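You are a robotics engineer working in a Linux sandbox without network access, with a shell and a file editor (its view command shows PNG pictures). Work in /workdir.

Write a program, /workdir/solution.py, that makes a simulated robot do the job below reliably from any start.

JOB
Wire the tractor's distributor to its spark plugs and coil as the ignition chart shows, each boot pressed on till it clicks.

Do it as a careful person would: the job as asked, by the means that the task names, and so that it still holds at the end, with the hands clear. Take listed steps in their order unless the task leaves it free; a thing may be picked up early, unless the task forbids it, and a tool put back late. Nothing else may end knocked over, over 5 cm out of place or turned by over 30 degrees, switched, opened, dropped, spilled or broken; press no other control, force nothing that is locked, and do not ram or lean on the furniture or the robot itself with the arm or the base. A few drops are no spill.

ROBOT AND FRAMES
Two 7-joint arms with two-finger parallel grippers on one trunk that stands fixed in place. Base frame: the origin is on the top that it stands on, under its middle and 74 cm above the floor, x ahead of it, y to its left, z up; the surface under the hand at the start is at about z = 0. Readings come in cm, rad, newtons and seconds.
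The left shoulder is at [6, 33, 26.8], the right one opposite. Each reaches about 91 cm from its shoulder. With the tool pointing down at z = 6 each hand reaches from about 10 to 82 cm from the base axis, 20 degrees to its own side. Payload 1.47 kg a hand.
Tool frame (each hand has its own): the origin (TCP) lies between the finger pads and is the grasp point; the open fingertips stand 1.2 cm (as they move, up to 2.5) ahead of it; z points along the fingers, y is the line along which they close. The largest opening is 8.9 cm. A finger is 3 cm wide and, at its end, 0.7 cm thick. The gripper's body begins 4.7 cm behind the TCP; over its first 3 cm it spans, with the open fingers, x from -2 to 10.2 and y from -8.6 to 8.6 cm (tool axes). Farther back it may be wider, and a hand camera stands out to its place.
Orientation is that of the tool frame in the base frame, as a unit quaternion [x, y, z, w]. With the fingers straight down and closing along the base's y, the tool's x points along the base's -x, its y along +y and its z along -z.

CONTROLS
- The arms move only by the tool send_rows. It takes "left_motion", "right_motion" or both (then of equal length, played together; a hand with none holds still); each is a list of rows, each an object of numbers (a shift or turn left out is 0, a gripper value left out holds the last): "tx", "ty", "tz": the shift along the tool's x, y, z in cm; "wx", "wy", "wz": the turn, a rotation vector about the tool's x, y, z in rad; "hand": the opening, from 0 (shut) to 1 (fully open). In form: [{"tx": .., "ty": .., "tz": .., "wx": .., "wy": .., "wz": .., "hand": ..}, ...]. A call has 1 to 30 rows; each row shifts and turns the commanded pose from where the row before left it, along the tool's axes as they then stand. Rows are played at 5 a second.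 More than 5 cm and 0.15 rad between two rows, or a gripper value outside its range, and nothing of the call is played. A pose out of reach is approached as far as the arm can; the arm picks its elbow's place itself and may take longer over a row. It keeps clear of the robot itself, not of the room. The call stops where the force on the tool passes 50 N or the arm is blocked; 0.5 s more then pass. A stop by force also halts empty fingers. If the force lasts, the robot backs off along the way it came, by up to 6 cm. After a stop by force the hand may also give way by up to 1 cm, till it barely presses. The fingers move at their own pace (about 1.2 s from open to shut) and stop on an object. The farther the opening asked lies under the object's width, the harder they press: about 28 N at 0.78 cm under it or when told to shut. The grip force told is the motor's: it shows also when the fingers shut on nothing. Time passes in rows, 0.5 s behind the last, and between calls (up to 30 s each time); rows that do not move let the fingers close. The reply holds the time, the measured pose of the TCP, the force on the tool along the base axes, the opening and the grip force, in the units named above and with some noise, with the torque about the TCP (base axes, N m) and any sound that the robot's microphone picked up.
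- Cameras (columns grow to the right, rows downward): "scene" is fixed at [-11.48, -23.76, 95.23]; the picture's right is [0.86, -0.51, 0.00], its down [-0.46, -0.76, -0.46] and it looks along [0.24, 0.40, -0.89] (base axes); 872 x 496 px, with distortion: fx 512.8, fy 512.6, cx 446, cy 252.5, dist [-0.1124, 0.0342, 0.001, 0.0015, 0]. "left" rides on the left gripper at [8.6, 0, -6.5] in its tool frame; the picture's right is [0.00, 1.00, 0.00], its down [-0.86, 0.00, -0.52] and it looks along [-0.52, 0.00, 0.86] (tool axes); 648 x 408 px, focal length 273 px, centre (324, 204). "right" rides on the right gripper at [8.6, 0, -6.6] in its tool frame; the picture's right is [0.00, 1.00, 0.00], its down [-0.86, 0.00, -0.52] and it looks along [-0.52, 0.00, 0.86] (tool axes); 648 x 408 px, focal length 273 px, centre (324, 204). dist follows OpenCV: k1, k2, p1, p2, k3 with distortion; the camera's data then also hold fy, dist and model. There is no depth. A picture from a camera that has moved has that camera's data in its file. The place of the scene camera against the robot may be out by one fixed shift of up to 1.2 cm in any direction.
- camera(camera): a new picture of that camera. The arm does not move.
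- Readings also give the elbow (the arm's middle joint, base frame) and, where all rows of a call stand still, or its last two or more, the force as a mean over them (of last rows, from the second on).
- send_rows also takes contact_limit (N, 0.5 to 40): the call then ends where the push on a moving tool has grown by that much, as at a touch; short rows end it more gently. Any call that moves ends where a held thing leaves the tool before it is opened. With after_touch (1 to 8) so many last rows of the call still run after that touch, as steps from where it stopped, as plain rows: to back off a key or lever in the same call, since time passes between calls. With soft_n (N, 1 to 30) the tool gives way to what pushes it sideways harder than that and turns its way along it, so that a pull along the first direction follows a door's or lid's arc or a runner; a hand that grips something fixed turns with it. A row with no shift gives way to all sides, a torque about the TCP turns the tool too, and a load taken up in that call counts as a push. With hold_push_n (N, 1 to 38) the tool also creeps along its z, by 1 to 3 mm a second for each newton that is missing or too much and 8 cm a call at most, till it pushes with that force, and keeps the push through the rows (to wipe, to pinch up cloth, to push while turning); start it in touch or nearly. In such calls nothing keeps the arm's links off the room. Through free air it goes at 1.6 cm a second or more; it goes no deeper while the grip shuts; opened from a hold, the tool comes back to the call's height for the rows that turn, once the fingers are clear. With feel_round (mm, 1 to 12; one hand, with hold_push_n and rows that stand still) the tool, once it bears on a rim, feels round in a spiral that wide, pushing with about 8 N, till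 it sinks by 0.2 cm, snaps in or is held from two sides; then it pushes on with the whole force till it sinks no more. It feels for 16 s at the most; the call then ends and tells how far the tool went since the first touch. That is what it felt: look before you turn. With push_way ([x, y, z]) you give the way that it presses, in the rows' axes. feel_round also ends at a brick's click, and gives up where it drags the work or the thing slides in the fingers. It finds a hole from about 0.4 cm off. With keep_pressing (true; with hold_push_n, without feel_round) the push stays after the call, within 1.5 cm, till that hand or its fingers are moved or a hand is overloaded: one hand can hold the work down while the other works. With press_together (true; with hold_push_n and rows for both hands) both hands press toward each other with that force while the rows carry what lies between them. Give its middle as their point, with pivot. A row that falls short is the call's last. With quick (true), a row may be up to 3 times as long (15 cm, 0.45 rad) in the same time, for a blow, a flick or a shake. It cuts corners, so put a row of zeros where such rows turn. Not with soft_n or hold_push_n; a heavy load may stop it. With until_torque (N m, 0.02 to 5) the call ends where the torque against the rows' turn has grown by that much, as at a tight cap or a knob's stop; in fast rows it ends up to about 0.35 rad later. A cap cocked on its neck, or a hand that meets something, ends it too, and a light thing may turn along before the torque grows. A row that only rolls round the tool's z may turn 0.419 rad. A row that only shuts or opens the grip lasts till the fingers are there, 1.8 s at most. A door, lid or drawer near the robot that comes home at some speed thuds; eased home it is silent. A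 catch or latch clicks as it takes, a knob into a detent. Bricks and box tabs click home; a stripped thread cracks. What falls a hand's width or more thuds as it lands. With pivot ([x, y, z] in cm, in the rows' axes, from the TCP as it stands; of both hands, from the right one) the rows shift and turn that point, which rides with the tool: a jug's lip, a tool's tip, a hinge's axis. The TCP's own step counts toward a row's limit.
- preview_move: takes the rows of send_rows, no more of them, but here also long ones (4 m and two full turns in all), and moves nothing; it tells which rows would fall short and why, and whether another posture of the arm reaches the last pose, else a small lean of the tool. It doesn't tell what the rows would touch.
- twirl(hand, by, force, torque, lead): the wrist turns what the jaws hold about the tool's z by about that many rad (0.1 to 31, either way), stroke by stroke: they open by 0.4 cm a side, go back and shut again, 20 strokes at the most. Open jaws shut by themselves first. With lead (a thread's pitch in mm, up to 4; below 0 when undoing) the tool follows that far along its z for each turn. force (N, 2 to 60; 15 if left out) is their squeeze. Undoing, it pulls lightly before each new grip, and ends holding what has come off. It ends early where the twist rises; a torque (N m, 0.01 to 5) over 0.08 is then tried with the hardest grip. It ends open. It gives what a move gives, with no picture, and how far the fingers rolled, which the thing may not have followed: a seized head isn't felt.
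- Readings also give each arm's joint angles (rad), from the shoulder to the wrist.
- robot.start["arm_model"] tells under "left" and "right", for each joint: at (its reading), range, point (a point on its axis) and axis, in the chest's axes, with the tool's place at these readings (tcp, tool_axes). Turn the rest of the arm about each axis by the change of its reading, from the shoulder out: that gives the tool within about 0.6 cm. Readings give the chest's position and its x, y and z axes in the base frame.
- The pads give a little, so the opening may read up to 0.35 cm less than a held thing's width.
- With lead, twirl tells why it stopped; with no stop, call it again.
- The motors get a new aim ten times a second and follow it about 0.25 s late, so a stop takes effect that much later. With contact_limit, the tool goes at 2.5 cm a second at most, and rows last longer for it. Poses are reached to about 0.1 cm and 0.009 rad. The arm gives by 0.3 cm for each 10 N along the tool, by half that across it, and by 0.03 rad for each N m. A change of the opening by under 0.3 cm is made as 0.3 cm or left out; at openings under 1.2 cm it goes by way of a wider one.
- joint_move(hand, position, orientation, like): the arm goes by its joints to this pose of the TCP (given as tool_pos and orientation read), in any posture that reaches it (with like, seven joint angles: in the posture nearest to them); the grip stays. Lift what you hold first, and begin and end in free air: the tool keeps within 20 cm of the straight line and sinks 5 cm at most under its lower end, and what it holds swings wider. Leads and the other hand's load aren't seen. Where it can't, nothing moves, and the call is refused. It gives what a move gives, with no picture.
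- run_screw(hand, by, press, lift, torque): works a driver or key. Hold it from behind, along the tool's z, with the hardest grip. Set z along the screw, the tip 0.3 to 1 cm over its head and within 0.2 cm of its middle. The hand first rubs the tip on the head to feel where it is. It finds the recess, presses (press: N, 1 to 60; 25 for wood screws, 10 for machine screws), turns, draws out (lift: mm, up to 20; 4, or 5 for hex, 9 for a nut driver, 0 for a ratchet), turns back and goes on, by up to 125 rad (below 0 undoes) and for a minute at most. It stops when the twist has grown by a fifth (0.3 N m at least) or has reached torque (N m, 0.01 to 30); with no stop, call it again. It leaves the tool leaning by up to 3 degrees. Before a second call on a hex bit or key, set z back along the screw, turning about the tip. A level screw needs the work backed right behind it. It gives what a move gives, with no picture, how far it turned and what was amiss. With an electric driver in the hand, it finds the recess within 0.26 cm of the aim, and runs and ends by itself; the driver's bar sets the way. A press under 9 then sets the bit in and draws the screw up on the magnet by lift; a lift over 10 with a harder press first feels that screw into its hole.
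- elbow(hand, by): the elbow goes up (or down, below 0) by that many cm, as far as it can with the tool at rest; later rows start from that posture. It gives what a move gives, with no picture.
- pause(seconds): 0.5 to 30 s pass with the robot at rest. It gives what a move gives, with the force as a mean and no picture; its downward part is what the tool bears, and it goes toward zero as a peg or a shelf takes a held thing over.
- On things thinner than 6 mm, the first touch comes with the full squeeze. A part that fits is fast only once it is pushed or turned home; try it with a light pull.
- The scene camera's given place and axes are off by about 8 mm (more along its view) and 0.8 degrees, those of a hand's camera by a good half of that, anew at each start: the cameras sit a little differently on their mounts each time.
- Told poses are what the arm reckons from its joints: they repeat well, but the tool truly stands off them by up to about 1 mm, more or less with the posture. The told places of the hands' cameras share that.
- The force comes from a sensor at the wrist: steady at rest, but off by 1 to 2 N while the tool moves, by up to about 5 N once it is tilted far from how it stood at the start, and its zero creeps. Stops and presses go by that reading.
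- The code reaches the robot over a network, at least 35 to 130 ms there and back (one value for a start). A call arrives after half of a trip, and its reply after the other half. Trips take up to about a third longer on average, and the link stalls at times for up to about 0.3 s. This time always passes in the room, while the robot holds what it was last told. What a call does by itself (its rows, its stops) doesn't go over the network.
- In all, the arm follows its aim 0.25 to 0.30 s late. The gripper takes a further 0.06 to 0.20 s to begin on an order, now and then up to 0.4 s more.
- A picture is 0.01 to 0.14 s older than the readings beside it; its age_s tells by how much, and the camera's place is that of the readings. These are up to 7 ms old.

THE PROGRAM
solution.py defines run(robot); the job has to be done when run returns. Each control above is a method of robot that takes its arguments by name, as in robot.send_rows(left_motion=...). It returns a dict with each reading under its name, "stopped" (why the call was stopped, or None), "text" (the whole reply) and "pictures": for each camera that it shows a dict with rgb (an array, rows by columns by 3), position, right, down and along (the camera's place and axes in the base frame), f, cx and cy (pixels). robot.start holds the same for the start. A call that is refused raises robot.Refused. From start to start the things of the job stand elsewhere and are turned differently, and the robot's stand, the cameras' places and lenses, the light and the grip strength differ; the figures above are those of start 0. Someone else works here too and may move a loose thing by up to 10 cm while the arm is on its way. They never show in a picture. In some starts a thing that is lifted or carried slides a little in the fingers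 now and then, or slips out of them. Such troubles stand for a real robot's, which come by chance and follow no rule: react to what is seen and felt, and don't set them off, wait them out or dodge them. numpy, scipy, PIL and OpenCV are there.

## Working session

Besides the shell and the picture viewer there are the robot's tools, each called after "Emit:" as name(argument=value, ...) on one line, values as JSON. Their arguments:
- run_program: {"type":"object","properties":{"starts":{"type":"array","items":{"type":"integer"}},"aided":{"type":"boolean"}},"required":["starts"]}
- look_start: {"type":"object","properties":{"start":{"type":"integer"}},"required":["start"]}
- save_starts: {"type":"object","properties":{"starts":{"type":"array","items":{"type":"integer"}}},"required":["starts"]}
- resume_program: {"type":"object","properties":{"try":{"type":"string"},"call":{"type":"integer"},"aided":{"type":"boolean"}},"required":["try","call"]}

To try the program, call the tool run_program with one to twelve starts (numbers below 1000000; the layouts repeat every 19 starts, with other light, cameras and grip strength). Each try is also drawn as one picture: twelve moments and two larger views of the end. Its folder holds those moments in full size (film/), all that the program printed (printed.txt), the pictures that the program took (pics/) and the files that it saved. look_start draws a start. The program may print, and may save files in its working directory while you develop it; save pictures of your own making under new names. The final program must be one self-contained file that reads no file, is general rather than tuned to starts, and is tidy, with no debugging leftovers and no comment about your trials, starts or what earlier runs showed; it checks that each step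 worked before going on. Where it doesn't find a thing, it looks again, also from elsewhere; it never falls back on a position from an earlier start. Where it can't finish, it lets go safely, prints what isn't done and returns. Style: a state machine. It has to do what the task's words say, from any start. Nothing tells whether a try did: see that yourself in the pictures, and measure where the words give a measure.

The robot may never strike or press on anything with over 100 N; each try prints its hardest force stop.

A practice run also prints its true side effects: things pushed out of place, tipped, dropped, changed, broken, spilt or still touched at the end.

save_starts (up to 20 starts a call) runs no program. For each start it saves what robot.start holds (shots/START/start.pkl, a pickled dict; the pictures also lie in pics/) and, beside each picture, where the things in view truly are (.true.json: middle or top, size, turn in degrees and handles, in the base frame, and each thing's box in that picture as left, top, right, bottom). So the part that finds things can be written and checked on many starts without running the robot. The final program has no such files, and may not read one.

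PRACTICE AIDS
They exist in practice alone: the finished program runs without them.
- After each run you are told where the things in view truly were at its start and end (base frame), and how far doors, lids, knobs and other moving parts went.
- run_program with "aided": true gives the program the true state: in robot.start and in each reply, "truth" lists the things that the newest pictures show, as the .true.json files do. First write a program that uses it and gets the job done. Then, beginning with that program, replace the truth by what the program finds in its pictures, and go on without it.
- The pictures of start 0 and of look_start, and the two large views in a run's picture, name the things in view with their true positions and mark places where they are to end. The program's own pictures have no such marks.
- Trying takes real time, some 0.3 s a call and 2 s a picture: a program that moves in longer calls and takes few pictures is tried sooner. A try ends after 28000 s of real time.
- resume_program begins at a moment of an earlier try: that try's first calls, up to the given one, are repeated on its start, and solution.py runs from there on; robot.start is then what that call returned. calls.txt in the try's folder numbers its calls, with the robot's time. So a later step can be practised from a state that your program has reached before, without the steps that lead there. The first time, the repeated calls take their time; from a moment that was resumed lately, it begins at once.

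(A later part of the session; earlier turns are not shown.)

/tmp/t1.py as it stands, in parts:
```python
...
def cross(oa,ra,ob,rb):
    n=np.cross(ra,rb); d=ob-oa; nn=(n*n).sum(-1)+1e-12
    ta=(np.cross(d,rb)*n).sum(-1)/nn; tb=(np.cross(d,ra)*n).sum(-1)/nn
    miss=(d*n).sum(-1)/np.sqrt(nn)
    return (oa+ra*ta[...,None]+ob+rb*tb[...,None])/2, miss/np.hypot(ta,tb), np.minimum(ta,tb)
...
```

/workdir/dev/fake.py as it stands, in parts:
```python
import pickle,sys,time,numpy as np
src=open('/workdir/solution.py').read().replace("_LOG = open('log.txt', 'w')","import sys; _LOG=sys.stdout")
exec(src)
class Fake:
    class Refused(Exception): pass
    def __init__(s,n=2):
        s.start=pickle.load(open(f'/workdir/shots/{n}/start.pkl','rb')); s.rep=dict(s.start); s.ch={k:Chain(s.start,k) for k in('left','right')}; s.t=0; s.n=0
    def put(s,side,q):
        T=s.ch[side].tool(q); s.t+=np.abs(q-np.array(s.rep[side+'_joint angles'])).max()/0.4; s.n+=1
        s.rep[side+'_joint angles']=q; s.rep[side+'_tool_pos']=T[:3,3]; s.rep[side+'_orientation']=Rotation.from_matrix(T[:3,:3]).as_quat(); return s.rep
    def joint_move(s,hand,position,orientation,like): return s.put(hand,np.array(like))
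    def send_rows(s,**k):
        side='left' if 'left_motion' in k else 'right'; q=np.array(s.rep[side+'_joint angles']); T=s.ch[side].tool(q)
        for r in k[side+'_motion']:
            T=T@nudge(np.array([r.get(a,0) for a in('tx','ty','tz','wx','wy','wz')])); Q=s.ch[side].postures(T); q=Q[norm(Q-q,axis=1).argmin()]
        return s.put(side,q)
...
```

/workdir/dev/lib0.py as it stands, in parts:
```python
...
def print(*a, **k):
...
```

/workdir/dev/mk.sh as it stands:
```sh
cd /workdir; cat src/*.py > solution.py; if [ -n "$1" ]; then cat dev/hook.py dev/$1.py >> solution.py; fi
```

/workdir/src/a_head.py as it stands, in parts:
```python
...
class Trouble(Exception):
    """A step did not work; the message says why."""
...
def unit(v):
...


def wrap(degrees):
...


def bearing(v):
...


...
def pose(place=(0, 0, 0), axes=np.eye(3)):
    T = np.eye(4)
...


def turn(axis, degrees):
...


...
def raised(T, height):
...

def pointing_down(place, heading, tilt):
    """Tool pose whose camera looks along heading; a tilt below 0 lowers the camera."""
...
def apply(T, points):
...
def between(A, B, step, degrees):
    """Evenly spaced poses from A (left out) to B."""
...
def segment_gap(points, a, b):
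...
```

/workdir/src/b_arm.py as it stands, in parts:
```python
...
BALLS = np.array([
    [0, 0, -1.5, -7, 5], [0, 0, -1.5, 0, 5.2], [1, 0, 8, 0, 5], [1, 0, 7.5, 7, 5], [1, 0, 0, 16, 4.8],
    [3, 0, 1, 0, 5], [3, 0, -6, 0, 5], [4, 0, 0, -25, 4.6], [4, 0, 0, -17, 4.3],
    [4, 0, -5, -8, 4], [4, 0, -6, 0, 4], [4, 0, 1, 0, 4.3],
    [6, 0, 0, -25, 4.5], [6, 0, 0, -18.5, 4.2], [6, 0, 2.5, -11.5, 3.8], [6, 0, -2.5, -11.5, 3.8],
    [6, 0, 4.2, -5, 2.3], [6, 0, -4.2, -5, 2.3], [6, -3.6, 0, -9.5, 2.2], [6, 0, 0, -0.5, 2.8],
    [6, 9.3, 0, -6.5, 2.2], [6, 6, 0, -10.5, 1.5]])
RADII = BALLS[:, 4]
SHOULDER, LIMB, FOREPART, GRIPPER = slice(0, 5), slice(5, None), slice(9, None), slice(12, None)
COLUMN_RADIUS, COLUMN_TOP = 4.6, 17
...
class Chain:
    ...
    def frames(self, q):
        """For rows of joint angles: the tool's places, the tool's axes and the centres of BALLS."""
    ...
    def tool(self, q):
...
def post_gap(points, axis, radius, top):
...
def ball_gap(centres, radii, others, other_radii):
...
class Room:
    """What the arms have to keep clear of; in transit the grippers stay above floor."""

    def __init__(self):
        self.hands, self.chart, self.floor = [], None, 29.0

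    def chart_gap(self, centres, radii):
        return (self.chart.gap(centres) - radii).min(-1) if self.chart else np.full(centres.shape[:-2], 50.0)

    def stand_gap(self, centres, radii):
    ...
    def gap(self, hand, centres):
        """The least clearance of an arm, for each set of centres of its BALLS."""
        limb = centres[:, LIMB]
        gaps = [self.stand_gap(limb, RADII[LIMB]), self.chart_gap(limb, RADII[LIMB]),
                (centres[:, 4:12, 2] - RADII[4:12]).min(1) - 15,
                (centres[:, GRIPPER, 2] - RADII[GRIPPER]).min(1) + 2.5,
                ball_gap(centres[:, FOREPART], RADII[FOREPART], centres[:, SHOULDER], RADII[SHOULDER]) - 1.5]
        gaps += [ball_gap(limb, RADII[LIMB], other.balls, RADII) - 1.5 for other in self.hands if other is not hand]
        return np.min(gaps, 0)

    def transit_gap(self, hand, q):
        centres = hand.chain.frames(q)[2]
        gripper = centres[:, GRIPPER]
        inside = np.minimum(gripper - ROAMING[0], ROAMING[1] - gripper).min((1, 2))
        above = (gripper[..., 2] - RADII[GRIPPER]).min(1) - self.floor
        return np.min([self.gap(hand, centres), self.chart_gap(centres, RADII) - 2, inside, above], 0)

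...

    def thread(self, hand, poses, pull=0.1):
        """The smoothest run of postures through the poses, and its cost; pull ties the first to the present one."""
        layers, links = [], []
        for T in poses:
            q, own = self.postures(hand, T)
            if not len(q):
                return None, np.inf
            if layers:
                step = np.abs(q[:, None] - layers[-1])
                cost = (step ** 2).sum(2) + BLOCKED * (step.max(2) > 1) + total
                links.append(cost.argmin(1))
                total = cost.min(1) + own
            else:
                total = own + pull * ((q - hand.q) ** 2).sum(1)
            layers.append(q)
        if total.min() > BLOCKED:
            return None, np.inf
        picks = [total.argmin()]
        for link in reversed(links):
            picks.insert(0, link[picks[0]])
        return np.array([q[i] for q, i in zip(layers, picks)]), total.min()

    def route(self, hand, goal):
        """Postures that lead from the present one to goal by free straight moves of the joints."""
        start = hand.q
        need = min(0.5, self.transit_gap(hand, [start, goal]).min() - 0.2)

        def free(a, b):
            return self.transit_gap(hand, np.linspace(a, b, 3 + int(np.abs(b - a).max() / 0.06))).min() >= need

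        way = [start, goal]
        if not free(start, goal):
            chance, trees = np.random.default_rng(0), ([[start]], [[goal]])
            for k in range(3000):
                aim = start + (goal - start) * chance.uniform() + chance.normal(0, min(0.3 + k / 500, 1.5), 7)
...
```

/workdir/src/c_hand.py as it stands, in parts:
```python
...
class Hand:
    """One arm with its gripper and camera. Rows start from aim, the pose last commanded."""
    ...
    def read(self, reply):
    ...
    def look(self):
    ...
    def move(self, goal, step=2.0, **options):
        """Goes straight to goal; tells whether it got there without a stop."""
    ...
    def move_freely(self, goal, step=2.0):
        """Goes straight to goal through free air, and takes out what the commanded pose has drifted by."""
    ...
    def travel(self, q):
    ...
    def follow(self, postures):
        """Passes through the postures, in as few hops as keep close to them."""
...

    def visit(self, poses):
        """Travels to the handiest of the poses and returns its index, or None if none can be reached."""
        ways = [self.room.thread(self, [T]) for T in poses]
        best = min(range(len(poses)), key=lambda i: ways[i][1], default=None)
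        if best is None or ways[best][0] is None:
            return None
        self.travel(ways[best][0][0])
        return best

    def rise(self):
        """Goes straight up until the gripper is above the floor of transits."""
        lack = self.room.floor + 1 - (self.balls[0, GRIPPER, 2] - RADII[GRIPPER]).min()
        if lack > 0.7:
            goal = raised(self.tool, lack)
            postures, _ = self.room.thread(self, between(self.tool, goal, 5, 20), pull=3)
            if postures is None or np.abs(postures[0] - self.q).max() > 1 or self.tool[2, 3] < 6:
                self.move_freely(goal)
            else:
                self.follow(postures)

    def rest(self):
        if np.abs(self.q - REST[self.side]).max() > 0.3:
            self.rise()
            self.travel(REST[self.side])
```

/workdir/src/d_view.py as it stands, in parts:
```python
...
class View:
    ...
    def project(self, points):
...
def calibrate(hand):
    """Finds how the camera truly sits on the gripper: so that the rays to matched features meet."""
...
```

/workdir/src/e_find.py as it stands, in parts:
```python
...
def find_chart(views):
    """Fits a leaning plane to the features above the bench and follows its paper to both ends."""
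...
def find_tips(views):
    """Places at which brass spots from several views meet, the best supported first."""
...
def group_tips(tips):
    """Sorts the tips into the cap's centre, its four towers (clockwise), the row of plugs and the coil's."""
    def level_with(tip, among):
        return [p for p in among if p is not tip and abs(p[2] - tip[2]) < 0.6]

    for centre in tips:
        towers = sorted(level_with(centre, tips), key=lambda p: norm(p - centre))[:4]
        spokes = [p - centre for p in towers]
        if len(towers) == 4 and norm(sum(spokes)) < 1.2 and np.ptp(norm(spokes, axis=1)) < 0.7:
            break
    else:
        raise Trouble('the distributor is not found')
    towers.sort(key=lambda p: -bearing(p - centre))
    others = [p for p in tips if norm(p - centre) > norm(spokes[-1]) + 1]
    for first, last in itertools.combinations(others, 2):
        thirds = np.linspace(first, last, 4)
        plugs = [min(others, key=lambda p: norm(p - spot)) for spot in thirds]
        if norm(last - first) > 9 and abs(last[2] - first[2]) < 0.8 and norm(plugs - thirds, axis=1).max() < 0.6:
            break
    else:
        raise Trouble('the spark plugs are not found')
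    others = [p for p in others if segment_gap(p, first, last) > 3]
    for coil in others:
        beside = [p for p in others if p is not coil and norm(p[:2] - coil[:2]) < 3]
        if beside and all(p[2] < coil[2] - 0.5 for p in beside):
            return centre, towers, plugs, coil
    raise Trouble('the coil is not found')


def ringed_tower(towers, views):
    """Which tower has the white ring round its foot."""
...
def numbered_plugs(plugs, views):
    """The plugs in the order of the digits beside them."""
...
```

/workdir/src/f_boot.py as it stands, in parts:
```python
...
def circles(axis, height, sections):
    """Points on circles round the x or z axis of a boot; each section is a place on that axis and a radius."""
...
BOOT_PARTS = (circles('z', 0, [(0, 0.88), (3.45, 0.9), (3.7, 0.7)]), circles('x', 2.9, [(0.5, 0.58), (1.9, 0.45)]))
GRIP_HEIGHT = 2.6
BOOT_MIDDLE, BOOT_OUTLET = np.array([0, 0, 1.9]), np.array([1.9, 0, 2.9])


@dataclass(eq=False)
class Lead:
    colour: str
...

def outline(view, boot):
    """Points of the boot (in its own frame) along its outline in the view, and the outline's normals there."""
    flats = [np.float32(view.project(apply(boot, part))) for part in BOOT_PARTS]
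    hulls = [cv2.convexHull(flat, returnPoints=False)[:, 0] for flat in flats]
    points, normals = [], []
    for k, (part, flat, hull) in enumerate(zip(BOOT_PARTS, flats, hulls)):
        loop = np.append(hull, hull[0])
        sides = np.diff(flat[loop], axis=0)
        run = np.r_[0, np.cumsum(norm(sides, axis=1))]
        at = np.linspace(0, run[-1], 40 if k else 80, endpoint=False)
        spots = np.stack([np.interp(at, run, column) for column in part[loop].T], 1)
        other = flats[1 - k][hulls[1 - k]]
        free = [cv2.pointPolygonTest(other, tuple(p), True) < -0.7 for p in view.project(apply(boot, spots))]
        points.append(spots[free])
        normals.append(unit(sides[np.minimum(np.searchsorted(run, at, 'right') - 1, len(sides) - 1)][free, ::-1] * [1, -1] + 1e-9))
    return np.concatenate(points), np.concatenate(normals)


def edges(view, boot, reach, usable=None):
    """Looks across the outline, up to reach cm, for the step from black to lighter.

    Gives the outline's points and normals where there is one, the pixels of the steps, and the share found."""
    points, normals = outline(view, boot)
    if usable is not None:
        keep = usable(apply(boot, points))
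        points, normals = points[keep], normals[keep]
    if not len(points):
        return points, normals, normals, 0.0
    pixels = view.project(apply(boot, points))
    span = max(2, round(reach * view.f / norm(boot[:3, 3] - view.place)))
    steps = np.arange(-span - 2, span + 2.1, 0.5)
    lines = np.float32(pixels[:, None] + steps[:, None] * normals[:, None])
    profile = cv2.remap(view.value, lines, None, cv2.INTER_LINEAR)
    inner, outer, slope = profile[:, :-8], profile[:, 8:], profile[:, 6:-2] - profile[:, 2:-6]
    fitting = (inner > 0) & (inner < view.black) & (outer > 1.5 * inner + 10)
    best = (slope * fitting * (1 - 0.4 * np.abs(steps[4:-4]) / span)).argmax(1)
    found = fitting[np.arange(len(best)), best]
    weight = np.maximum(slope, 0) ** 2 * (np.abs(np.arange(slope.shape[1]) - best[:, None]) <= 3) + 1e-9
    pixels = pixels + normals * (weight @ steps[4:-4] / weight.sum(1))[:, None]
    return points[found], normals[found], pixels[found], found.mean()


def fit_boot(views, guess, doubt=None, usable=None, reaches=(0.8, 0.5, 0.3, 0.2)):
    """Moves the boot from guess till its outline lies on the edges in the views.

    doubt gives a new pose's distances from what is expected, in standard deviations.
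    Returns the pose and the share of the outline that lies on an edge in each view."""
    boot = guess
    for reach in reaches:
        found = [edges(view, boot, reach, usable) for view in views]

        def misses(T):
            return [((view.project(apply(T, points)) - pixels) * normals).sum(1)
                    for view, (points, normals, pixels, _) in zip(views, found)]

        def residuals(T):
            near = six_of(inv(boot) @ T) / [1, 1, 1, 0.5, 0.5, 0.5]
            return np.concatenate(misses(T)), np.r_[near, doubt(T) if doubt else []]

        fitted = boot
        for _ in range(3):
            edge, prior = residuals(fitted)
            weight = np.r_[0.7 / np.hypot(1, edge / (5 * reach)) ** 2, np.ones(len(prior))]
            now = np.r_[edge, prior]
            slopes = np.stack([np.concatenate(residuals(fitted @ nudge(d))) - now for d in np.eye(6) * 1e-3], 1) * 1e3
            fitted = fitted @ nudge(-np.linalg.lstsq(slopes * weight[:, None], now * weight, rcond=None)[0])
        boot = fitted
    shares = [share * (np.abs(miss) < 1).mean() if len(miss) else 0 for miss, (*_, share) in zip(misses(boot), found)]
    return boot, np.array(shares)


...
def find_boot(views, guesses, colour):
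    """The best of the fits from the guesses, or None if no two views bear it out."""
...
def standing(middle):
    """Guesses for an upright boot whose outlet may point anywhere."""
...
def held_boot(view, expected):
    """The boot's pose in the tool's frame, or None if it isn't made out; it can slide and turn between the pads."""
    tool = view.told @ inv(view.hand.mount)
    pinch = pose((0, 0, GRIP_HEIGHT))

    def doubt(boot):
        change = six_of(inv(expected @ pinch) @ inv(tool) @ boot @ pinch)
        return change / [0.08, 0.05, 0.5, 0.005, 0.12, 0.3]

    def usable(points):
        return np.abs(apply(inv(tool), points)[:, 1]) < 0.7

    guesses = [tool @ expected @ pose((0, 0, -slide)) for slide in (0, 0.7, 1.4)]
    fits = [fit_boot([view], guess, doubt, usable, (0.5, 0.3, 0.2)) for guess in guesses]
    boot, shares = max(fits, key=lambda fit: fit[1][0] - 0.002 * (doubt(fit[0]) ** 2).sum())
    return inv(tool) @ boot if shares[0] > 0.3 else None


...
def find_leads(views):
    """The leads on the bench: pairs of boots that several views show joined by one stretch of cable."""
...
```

View /workdir/v/a.png

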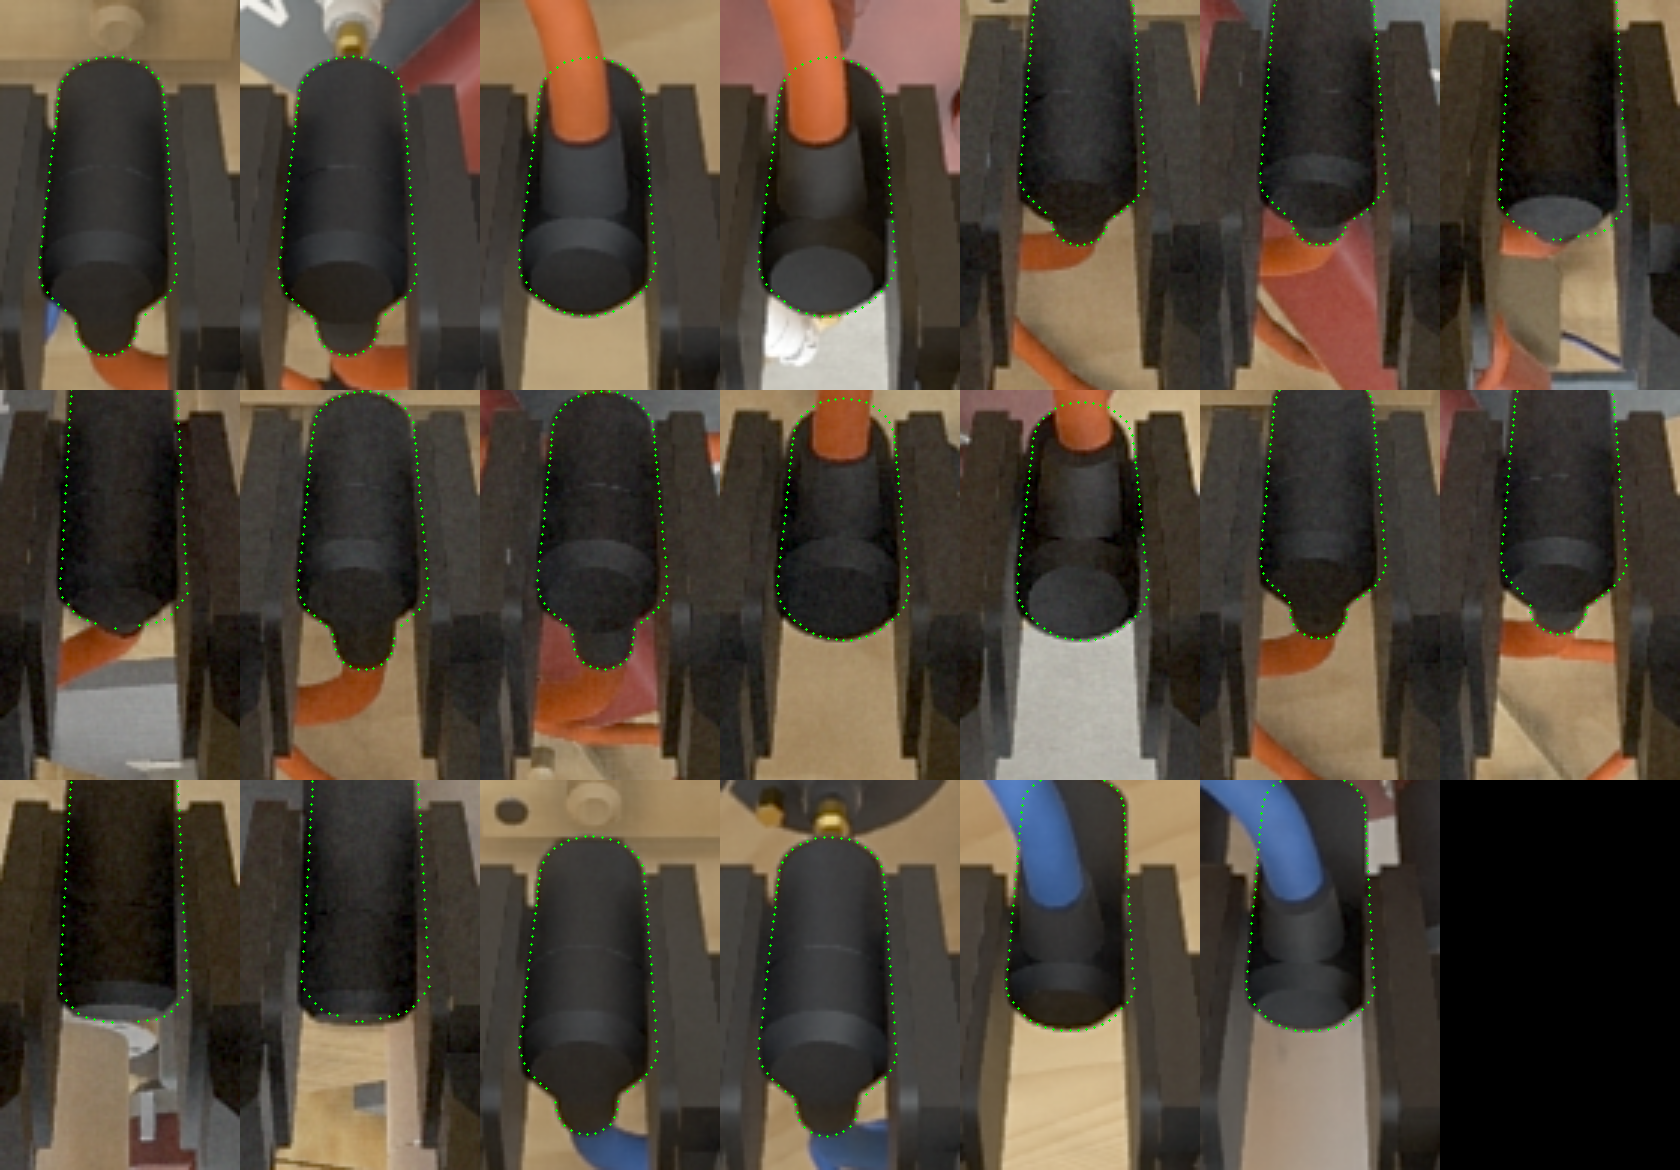

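```bash
cd /workdir/src
python3 - <<'E'
s=open('f_boot.py').read()
a=s.index("def outline(view, boot):"); b=s.index("def fit_boot(")
s=s[:a]+'''def outline(view, boot):
    """Points of the boot (in its own frame) along its outline in the view, and the outline's normals there."""
    flats = [np.float32(view.project(apply(boot, part))) for part in BOOT_PARTS]
    hulls = [cv2.convexHull(flat, returnPoints=False)[:, 0] for flat in flats]
    points, normals = [], []
    for k, (part, flat, hull) in enumerate(zip(BOOT_PARTS, flats, hulls)):
        loop = np.append(hull, hull[0])
        sides = np.diff(flat[loop], axis=0)
        run = np.r_[0, np.cumsum(norm(sides, axis=1))]
        at = np.linspace(0, run[-1], 40 if k else 80, endpoint=False)
        spots = np.stack([np.interp(at, run, column) for column in part[loop].T], 1)
        sides = sides[np.minimum(np.searchsorted(run, at, 'right') - 1, len(sides) - 1)]
        other = flats[1 - k][hulls[1 - k]]
        free = [cv2.pointPolygonTest(other, tuple(p), True) < -0.7 for p in view.project(apply(boot, spots))]
        points.append(spots[free])
        normals.append(unit(sides[free, ::-1] * [1, -1] + 1e-9))
    eye = unit(apply(inv(boot), view.place) - BOOT_OUTLET)
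    if 0.25 < eye[0] < 0.9:
        near = CABLE_ROOT[unit(CABLE_ROOT - BOOT_OUTLET) @ unit(eye * [0, 1, 1]) > 0.7]
        points.append(near)
        normals.append(unit(view.project(apply(boot, near + [0.3, 0, 0])) - view.project(apply(boot, near))))
    return np.concatenate(points), np.concatenate(normals)


def edges(view, boot, reach):
    """Looks across the outline, up to reach cm, for the step from black to lighter.

    Gives the outline's points and normals where there is one, the pixels of the steps, and the share found."""
    points, normals = outline(view, boot)
    pixels = view.project(apply(boot, points))
    span = int(np.clip(round(reach * view.f / norm(boot[:3, 3] - view.place)), 2, 30))
    steps = np.arange(-span - 2, span + 2.1, 0.5)
    lines = np.float32(pixels[:, None] + steps[:, None] * normals[:, None])
    profile = cv2.remap(view.value, lines, None, cv2.INTER_LINEAR)
    inner, outer, slope = profile[:, :-8], profile[:, 8:], profile[:, 6:-2] - profile[:, 2:-6]
    fitting = (inner > 0) & (inner < 1.15 * view.black) & (outer > np.maximum(1.5 * inner + 10, view.black))
    best = (slope * fitting * (1 - 0.4 * np.abs(steps[4:-4]) / span)).argmax(1)
    found = fitting[np.arange(len(best)), best]
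    weight = np.maximum(slope, 0) ** 2 * (np.abs(np.arange(slope.shape[1]) - best[:, None]) <= 3) + 1e-9
    pixels = pixels + normals * (weight @ steps[4:-4] / weight.sum(1))[:, None]
    return points[found], normals[found], pixels[found], found.mean()


'''+s[b:]
s=s.replace("doubt=None, usable=None, reaches","doubt=None, reaches").replace("edges(view, boot, reach, usable)","edges(view, boot, reach)")
s=s.replace('''    def usable(points):
        return np.abs(apply(inv(tool), points)[:, 1]) < 0.7

''','').replace("doubt, usable, (0.5","doubt, (0.5").replace("shares[0] > 0.3 else","shares[0] > 0.15 else").replace("- 0.002 * (doubt","- 0.001 * (doubt")
s=s.replace("GRIP_HEIGHT = 2.6\n","CABLE_ROOT = circles('x', 2.9, [(1.9, 0.35)])\nGRIP_HEIGHT = 2.6\n")
open('f_boot.py','w').write(s)

s=open('b_arm.py').read()
s=s.replace("SHOULDER, LIMB, FOREPART, GRIPPER = slice(0, 5), slice(5, None), slice(9, None), slice(12, None)",
"SHOULDER, LIMB, FOREPART, GRIPPER, PALM = slice(0, 5), slice(5, None), slice(9, None), slice(12, None), slice(12, -1)")
s=s.replace("""[6, -3.6, 0, -9.5, 2.2], [6, 0, 0, -0.5, 2.8],
    [6, 9.3, 0, -6.5, 2.2], [6, 6, 0, -10.5, 1.5]])""","""[6, -3.6, 0, -9.5, 2.2], [6, 9.3, 0, -6.5, 2.2],
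    [6, 6, 0, -10.5, 1.5], [6, 0, 0, -0.5, 2.8]])""")
s=s.replace('''    """What the arms have to keep clear of; in transit the grippers stay above floor."""''','''    """What the arms have to keep clear of. Only fingers go between the posts that stand for the work,
    and in transit the grippers stay above floor."""''')
s=s.replace("self.hands, self.chart, self.floor = [], None, 29.0","self.hands, self.posts, self.chart, self.floor = [], [], None, 29.0")
s=s.replace("""                (centres[:, GRIPPER, 2] - RADII[GRIPPER]).min(1) + 2.5,
""","""                (centres[:, PALM, 2] - RADII[PALM]).min(1),
""")
s=s.replace("""        gaps += [ball_gap(limb,""","""        gaps += [(post_gap(centres[:, PALM], *post) - RADII[PALM]).min(1) + 1 for post in self.posts]
        gaps += [ball_gap(limb,""")
s=s.replace("def transit_gap(self, hand, q):","def transit_gap(self, hand, q, floor):").replace("above = (gripper[..., 2] - RADII[GRIPPER]).min(1) - self.floor","above = lowest(centres) - floor")
s=s.replace('''        need = min(0.5, self.transit_gap(hand, [start, goal]).min() - 0.2)
''','''        floor = min(self.floor, lowest(hand.chain.frames([start, goal])[2]).min() - 1)
        need = min(0.5, self.transit_gap(hand, [start, goal], floor).min() - 0.2)
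''').replace("            return self.transit_gap(hand, np.linspace(a, b, 3 + int(np.abs(b - a).max() / 0.06))).min() >= need",
"            return self.transit_gap(hand, np.linspace(a, b, 3 + int(np.abs(b - a).max() / 0.06)), floor).min() >= need")
s=s.replace('''@dataclass
class Chart:''','''def lowest(centres):
    return (centres[:, GRIPPER, 2] - RADII[GRIPPER]).min(1)


@dataclass
class Chart:''')
s=s.replace('''    def thread(self, hand, poses, pull=0.1):
        """The smoothest run of postures through the poses, and its cost; pull ties the first to the present one."""
        layers, links = [], []
''','''    def thread(self, hand, poses, onward=False):
        """The smoothest run of postures through the poses, and its cost; onward from the present posture, or
        from wherever is best."""
        layers, links, total = [hand.q[None]] * onward, [], 0
''').replace("total = own + pull * ((q","total = own + 0.1 * ((q").replace("for q, i in zip(layers, picks)]), total.min()","for q, i in zip(layers, picks)][onward:]), total.min()")
open('b_arm.py','w').write(s)

s=open('c_hand.py').read()
a=s.index("    def rise(self):"); b=s.index("    def rest(self):")
s=s[:a]+'''    def look_round(self, target, distance, count, views=()):
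        """New views of the target, from sides that differ from each other and from those of views."""
        poses = [pointing_down(target, heading, tilt) @ pose((0, 0, -distance))
                 for heading in range(0, 360, 30) for tilt in (-20, 0, 20)]
        new = []
        for _ in range(count):
            for view in (*views, *new):
                poses = [T for T in poses if unit((T @ self.mount)[:3, 3] - target) @ unit(view.place - target) < 0.87]
            if self.visit(poses):
                new.append(self.look())
        return new

    def rise(self):
        """Goes straight up, as far as it can, toward the floor of transits."""
        lack = self.room.floor + 1 - lowest(self.balls)[0]
        for height in np.arange(lack, 0.7, -2):
            postures, _ = self.room.thread(self, between(self.tool, raised(self.tool, height), 5, 20), onward=True)
            if postures is not None:
                return self.follow(postures)

'''+s[b:]
a=s.index("    def visit(self, poses):"); b=s.index("    def look_round(")
s=s[:a]+'''    def visit(self, poses):
        """Travels to the handiest of the poses; tells whether any can be reached."""
        postures, _ = min((self.room.thread(self, [T]) for T in poses), key=lambda way: way[1], default=(None, 0))
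        if postures is not None:
            self.travel(postures[0])
        return postures is not None

'''+s[b:]
open('c_hand.py','w').write(s)
E
cat > g_plan.py <<'E'
# ---------------------------------------------------------------- planning a boot's way

SEAT_DEPTH = 2.1        # how far below a terminal's tip the mouth of a seated boot lies
PAD_AHEAD = 1.2         # from the TCP to the middle of the pads when they hold a boot
HOVER = 4.5             # height of a carried boot over its seat
CABLE_REACH = 36        # the farthest that the two boots of a lead may be apart


@dataclass(eq=False)
class Terminal:
    name: str
    tip: np.ndarray
    boot: np.ndarray = None     # the pose of the boot on it, once that has clicked

    def seat(self, heading):
        return pose(self.tip - [0, 0, SEAT_DEPTH]) @ turn('z', heading)


@dataclass(eq=False)
class Task:
    """One boot that has to go on a terminal; mate is the task of the lead's other end."""
    colour: str
    place: np.ndarray
    terminal: Terminal
    mate: 'Task' = None

    @property
    def done(self):
        return self.terminal.boot is not None


@dataclass
class Plan:
    hand: Hand
    grip: np.ndarray        # the tool's pose in the boot's frame
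    seat: np.ndarray
    approach: np.ndarray    # postures down to the boot
    carry: np.ndarray       # postures from the lift to above the seat


def outlet_costs(task, terminals, room):
    """How bad each direction of the outlet is, for the cable and for the terminals still to be wired."""
    tip = task.terminal.tip
    if not task.mate.done:
        return {bearing(task.mate.place - tip) + off: (off / 15) ** 2 for off in (0, -15, 15, -30, 30)}
    others = [t for t in terminals if t is not task.terminal]
    tips = np.array([t.tip[:2] for t in others])
    bare = np.array([t.boot is None and norm(t.tip - tip) < 7 for t in others])
    nearest, parallel = tips[norm(tips - tip[:2], axis=1).argmin()], bearing(task.mate.terminal.boot[:, 0])
    costs = {}
    for heading in bearing(nearest - tip[:2]) + np.arange(0, 360, 15):
        out = apply(task.terminal.seat(heading), (8, 0, 3))
        crowding = np.maximum(3.3 - segment_gap(tips, tip[:2], out[:2]), 0)
        covering = np.maximum(3.5 - segment_gap(tips[bare], out[:2], task.mate.terminal.tip[:2]), 0)
        chafing = max(-room.stand_gap(out[None], -0.5), 0)
        costs[heading] = (wrap(heading - parallel) / 60) ** 2 + 4 * (crowding @ crowding + covering @ covering + chafing)
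    return costs


def carry_ways(boot, seat, swing, height):
    """Ways for a boot to above its seat, upright and turning by swing: rows of x, y, z and heading."""
    start, end = boot[:3, 3] + [0, 0, 6], seat[:3, 3] + [0, 0, HOVER]
    across = unit(np.cross(end - start, [0, 0, 1]) + 1e-9)
    count = max(4, math.ceil(norm(end - start) / 6), math.ceil(abs(swing) / 22))
    t = np.linspace(0, 1, count + 1)
    for bulge, haste in itertools.product((0, 5, -5, 10, -10, 15, -15), (0, 0.7, -0.7)):
        places = start + np.outer(t, end - start) + np.outer(4 * t * (1 - t), across * bulge)
        places[1:, 2] = np.interp(norm(places[1:, :2] - start[:2], axis=1), [0, 8], [start[2], max(height, start[2])])
        headings = bearing(boot[:, 0]) + swing * (t + haste * t * (1 - t))
        yield np.c_[places, headings]


def plan_task(task, boot, hand, terminals):
    """The best grip on the boot, direction for its outlet and way to its terminal; None if there is none."""
    room = hand.room
    anchor = task.mate.terminal.tip if task.mate.done else task.mate.place
    height = task.terminal.tip[2] - SEAT_DEPTH + HOVER + 3 * task.mate.done
    outlets = outlet_costs(task, terminals, room)
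    options = []
    for side, tilt in itertools.product((0, 180), (0, -15, -25)):
        grip = pointing_down((0, 0, GRIP_HEIGHT), side, tilt) @ pose((0, 0, -PAD_AHEAD))
        at_boot = room.postures(hand, boot @ grip)[1].min(initial=np.inf)
        for heading in sorted(outlets, key=outlets.get)[:6]:
            seat = task.terminal.seat(heading)
            at_seat = room.postures(hand, seat @ grip)[1].min(initial=np.inf)
            short = wrap(heading - bearing(boot[:, 0]))
            for swing in (short, short - math.copysign(360, short)):
                fixed = 3 * outlets[heading] + (tilt / 25) ** 2 + (swing / 180) ** 2
                if abs(swing) < 250 and at_boot + at_seat < np.inf:
                    options.append((fixed + 3 * (at_boot + at_seat), fixed, grip, seat, swing))

    def roughness(way, grip):
        """A cheap cost of a way, from the gripper's clearance and the cable's stretch alone."""
        tools = [pose(row[:3]) @ turn('z', row[3]) @ grip for row in way]
        centres = np.array([apply(T, BALLS[GRIPPER, 1:4]) for T in tools])
        gaps = np.minimum(room.chart_gap(centres, RADII[GRIPPER]), room.stand_gap(centres, RADII[GRIPPER]) + 1)
        stretch = norm(way[:, :3] + BOOT_MIDDLE - anchor, axis=1)
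        return (0.03 * (np.maximum(8 - gaps, 0) ** 2).sum() + 0.05 * norm(np.diff(way[:, :3], axis=0), axis=1).sum()
                + 2 * max(stretch.max() - max(CABLE_REACH, stretch[0], stretch[-1]), 0) ** 2), tools

    best, least = None, np.inf
    for bound, fixed, grip, seat, swing in sorted(options, key=lambda option: option[0])[:24]:
        if bound > least:
            break
        ways = sorted((roughness(way, grip) for way in carry_ways(boot, seat, swing, height)), key=lambda way: way[0])
        for rough, tools in ways[:3]:
            approach = [raised(boot @ grip, h) for h in (11, 7.5, 4, 0, 3)]
            ending = [raised(seat @ grip, h) for h in (HOVER, 0, 7)]
            postures, cost = room.thread(hand, approach + tools + ending)
            if fixed + rough + cost < least:
                best, least = Plan(hand, grip, seat, postures[:3], postures[5:-2]), fixed + rough + cost
    return best


E
cat > h_job.py <<'E'
# ---------------------------------------------------------------- the job

# Where a hand looks from in the survey: x, y from the middle of the bench toward its own side, heading, tilt.
STATIONS = ((22, 38, 270, 10), (24, 26, 240, 0), (26, 18, 180, 5), (22, 10, 90, 10), (24, -4, 90, 15),
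            (26, -6, 170, 0), (22, -16, 110, -10))
BENCH_MIDDLE, SURVEY_HEIGHT = 20, 37
OPEN, AJAR = 0.42, 0.3


class Job:
    """The state machine: each state is a method that returns the next one."""

    def __init__(self, robot):
        self.room = Room()
        self.room.hands = [Hand(robot, side, self.room) for side in ('left', 'right')]
        self.leads, self.terminals, self.tasks = [], [], []
        self.task = self.hand = self.plan = self.boot = self.held = None
        self.close_views, self.rounds = [], 0

    @property
    def views(self):
        return [view for hand in self.room.hands for view in hand.views]

    def use(self, hand):
        """Makes this the working hand, with the other out of its way."""
        for other in self.room.hands:
            if other is not hand:
                other.rest()
        self.hand = hand

    def survey(self):
        for hand in self.room.hands:
            hand.rise()
        for hand, sign in zip(self.room.hands[::-1], (-1, 1)):
            self.use(hand)
            for x, y, heading, tilt in STATIONS:
                place = (x + 4 * self.rounds, BENCH_MIDDLE + sign * (y + 5 * self.rounds), SURVEY_HEIGHT)
                if hand.visit([pointing_down(place, sign * heading, tilt)]):
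                    hand.views.append(hand.look())
            calibrate(hand)
        self.room.chart = find_chart(self.views)
        self.leads = find_leads(self.views)
        self.tips = find_tips(self.views)
        self.room.floor = max(tip[2] for tip in self.tips) + 5
        return self.study

    def study(self):
        middle = np.mean(self.tips, 0)
        for hand in self.room.hands:
            self.use(hand)
            hand.views += hand.look_round(middle, 14, 4)
            calibrate(hand)
        centre, towers, plugs, coil = group_tips(find_tips(self.views))
        near = [view for view in self.views if norm(view.place - centre) < 32]
        first = ringed_tower(towers, near)
        plugs = numbered_plugs(plugs, self.views)
        pairs = [(Terminal(f'plug {n}', plugs[n - 1]), Terminal(f'tower {n}', towers[(first + FIRING_ORDER.index(n)) % 4]))
                 for n in (4, 3, 2, 1)]
        pairs.append((Terminal('the coil', coil), Terminal('the centre tower', centre)))
        self.terminals = [terminal for pair in pairs for terminal in pair]
        self.room.posts = [(tip, 7, tip[2] - 0.5) for tip in plugs] + [(centre, 5, centre[2] + 1.8), (coil, 2.5, coil[2] + 1.8)]
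        orange = [lead for lead in self.leads if lead.colour == 'orange']
        blue = [lead for lead in self.leads if lead.colour == 'blue']
        order = linear_sum_assignment([[norm(lead.ends[1] - plug.tip) ** 2 for lead in orange] for plug, _ in pairs[:4]])[1]
        for lead, pair in zip([orange[i] for i in order] + blue, pairs):
            first, second = (Task(lead.colour, end, terminal) for end, terminal in zip(lead.ends, pair))
            first.mate, second.mate = second, first
            self.tasks += [first, second]
        return self.choose

    def choose(self):
        self.task = next((task for task in self.tasks if not task.done), None)
        return self.locate if self.task else self.finish

    def locate(self):
        task = self.task
        self.use(min(self.room.hands, key=lambda hand: norm(hand.chain.shoulder - task.place)))
        self.hand.rise()
        self.close_views = self.hand.look_round(task.place, 16, 2)
        self.boot = find_boot(self.close_views, standing(task.place), task.colour)
        if self.boot is None:
            raise Trouble('the boot is not made out')
        return self.prepare

    def prepare(self):
        self.plan = plan_task(self.task, self.boot, self.hand, self.terminals)
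        if self.plan is None:
            raise Trouble('no way to the terminal')
        return self.grasp

    def grasp(self):
        hand, plan = self.hand, self.plan
        hand.travel(plan.approach[0])
        hand.grip(OPEN)
        hand.follow(plan.approach[1:])
        self.boot = find_boot(self.close_views + [hand.look()], [self.boot], self.task.colour)
        if self.boot is None:
            raise Trouble('the boot is no longer where it was')
        goal = self.boot @ plan.grip
        hand.move_freely(raised(goal, 3.5))
        if not hand.move(goal, 0.7, contact_limit=10):
            raise Trouble('the fingers met something beside the boot')
        hand.grip(0.0)
        if not 1.5 < hand.width < 2:
            raise Trouble('the fingers did not close on the boot')
        self.held = inv(plan.grip)
        hand.move(raised(hand.aim, 3), 1)
        self.check_hold()
        return self.carry

    def check_hold(self):
        seen = held_boot(self.hand.look(), self.held)
        if seen is not None:
            self.held = seen

    def carry(self):
        self.hand.follow(self.plan.carry)
        self.check_hold()
        return self.press

    def press(self):
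        hand, seat = self.hand, self.plan.seat
        goal = seat @ inv(self.held)
        hand.move_freely(raised(goal, SEAT_DEPTH + 1))
        hand.sounds.clear()
        zero = hand.force[2]
        hand.move(raised(goal, 0.6), 0.2, contact_limit=5)
        while 'snap' not in hand.sounds and hand.force[2] - zero < 34 and hand.aim[2, 3] > goal[2, 3] - 2:
            hand.move(raised(hand.aim, -0.3))
        if 'snap' not in hand.sounds:
            raise Trouble('no click')
        self.task.terminal.boot = seat
        return self.release

    def release(self):
        hand = self.hand
        hand.move(raised(hand.aim, 0.03 * max(hand.force[2], 0)))
        hand.grip(AJAR)
        self.held = None
        hand.move(raised(hand.aim, 4), 1.5)
        return self.choose

    def finish(self):
        for hand in self.room.hands:
            hand.rest()


def run(robot):
    job = Job(robot)
    state = job.survey
    while state:
        state = state()
E
cd /workdir; cat > /tmp/t9.py <<'E'
exec(open('/workdir/dev/fake.py').read())
import sys
def chart(x,y,yaw): return Chart(pose((x,y,13.3))@turn('z',yaw)@pose((0,5.7,14.2)),21.8,math.radians(60))
TI=dict(T1=(4.38,22.62,9.8),T3=(9.62,22.62,9.8),T4=(9.62,17.38,9.8),T2=(4.38,17.38,9.8),TC=(7,20,9.8),CO=(9,3,11.3),P1=(20.2,33.5,10.05),P2=(20.2,24.5,10.05),P3=(20.2,15.5,10.05),P4=(20.2,6.5,10.05))
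for ch in [(39.9,16.2,-93),(50.9,32.2,-88),(49.2,10,-97)][:int(sys.argv[1])]:
    f=Fake(2); job=Job(f); room=job.room; room.chart=chart(*ch); room.floor=16.3
    T={k:Terminal(k,np.array(v)) for k,v in TI.items()}
    room.posts=[(T[k].tip,7,9.5) for k in('P1','P2','P3','P4')]+[(T['TC'].tip,5,11.6),(T['CO'].tip,2.5,13.1)]
    for y,a,b,yaw in [(-10,'P4','T4',175),(47,'P3','T3',-98),(53,'P2','T2',-115),(59,'P1','T1',-130),(-16,'CO','TC',143)]:
        A,B=Task('o',np.array([1.5,y,2.7]),T[a]),Task('o',np.array([33.4,y,2.7]),T[b]); A.mate,B.mate=B,A
        for t,boot in((A,pose((1.5,y,0.8))),(B,pose((33.5,y,0.9))@turn('z',yaw)@turn('y',-12))):
            job.use(room.hands[y<0]); h=job.hand; h.rise(); t0=time.time(); n0=f.n; s0=f.t
            h.look=lambda: type('V',(),dict(place=(h.tool@h.mount)[:3,3]))
            h.look_round(t.place,16,2); t1=time.time()
            p=plan_task(t,boot,h,list(T.values()))
            if p is None: print(t.terminal.name,'NONE'); t.terminal.boot=t.terminal.seat(0); continue
            t2=time.time(); h.travel(p.approach[0]); n1=f.n; s1=f.t; h.follow(p.approach[1:]); h.follow(p.carry)
            P,Rr,_=h.chain.frames(p.carry); psi=np.degrees(np.unwrap(np.arctan2(-Rr[:,1,0],-Rr[:,0,0])))
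            print(t.terminal.name,'toward' if p.grip[0,0]>0 else 'away  ','tilt %3.0f'%np.degrees(np.arccos(-p.grip[2,2])),'outlet %4.0f'%bearing(p.seat[:,0]),'psi %4.0f..%4.0f'%(psi[0],psi[-1]),'mid',P[len(P)//2].round(0),'q',p.carry[-1],'| look %.1fs plan %.1fs'%(t1-t0,t2-t1),'hops',n1-n0,f.n-n1,'%.0fs'%(s1-s0))
            t.terminal.boot=p.seat
E
cat > dev/s0.py <<'E'
E
sh dev/mk.sh s0; cd /tmp; python3 /tmp/t9.py 2
```

```text
P4 toward tilt  25 outlet  -51 psi  180.. 129 mid [16. -4. 16.] q [ 0.72 -0.18  0.34  2.49  0.69  0.78  1.46] | look 0.6s plan 14.3s hops 5 6 12s
T4 NONE
P3 away   tilt   0 outlet   67 psi    0..  67 mid [25. 37. 16.] q [-0.16 -0.38  0.83  2.5  -2.79 -0.94  1.6 ] | look 0.7s plan 17.3s hops 4 6 12s
T3 away   tilt  25 outlet   90 psi  -98..-270 mid [22. 29. 19.] q [ 1.15 -0.92  0.24  2.91  0.06  1.55 -0.32] | look 0.5s plan 23.1s hops 5 7 16s
P2 away   tilt   0 outlet   65 psi   -0..  65 mid [25. 41. 16.] q [ 1.28 -0.54 -0.5   2.68  2.84 -0.97  2.16] | look 0.7s plan 18.2s hops 5 6 13s
T2 toward tilt  25 outlet  -45 psi   65.. 135 mid [19. 27. 19.] q [ 1.14 -0.77  0.18  2.85  0.31  1.46  0.36] | look 0.7s plan 20.2s hops 4 7 13s
P1 toward tilt  25 outlet   63 psi -180..-117 mid [18. 45. 16.] q [-0.55 -0.89  0.07  2.91  0.28  1.5   0.5 ] | look 0.7s plan 10.4s hops 4 4 9s
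T1 away   tilt  25 outlet  105 psi -130..-255 mid [23. 30. 19.] q [ 1.29 -0.95  0.22  2.92  0.2   1.6   0.03] | look 0.5s plan 19.5s hops 3 8 5s
CO toward tilt  15 outlet  -38 psi  180.. 142 mid [11. -3. 17.] q [ 1.37  0.1  -0.11  2.1  -2.81 -0.88 -1.42] | look 0.7s plan 3.0s hops 8 5 16s
TC toward tilt  15 outlet  -90 psi  -37..  90 mid [20.  9. 19.] q [ 0.35  0.34  1.24  2.18 -0.54  0.65 -2.78] | look 0.7s plan 6.7s hops 6 7 11s
P4 toward tilt  25 outlet  -51 psi  180.. 129 mid [16. -4. 16.] q [ 0.72 -0.18  0.34  2.49  0.69  0.78  1.46] | look 0.5s plan 14.2s hops 5 6 12s
T4 toward tilt   0 outlet  -90 psi   -5..  90 mid [20.  6. 19.] q [ 0.38  0.51  1.26  1.98 -0.56  1.06 -2.82] | look 0.7s plan 23.5s hops 3 7 10s
P3 away   tilt   0 outlet   67 psi    0..  67 mid [25. 37. 16.] q [-0.16 -0.38  0.83  2.5  -2.79 -0.94  1.6 ] | look 0.7s plan 17.4s hops 4 6 12s
T3 away   tilt  25 outlet   90 psi  -98..-270 mid [26. 25. 19.] q [ 1.15 -0.92  0.24  2.91  0.06  1.55 -0.32] | look 0.5s plan 24.3s hops 5 7 14s
P2 away   tilt   0 outlet   65 psi   -0..  65 mid [25. 41. 16.] q [ 1.28 -0.54 -0.5   2.68  2.84 -0.97  2.16] | look 0.7s plan 17.9s hops 5 6 13s
T2 toward tilt  25 outlet  -45 psi   65.. 135 mid [23. 24. 19.] q [ 1.17 -0.77  0.15  2.85  0.3   1.46  0.38] | look 0.6s plan 20.9s hops 4 6 13s
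P1 toward tilt  25 outlet   63 psi -180..-117 mid [18. 45. 16.] q [-0.55 -0.89  0.07  2.91  0.28  1.5   0.5 ] | look 0.7s plan 10.0s hops 4 4 9s
T1 away   tilt  25 outlet   75 psi -130..-285 mid [23. 30. 19.] q [ 1.49 -0.94  0.28  2.91  0.13  1.58 -0.25] | look 0.4s plan 20.1s hops 3 8 5s
CO toward tilt  15 outlet  -38 psi  180.. 142 mid [11. -3. 17.] q [ 1.37  0.1  -0.11  2.1  -2.81 -0.88 -1.42] | look 0.7s plan 2.8s hops 8 5 16s
TC toward tilt  15 outlet  -90 psi  -37..  90 mid [20.  9. 19.] q [ 0.35  0.34  1.24  2.18 -0.54  0.65 -2.78] | look 0.7s plan 6.2s hops 5 7 11s
```

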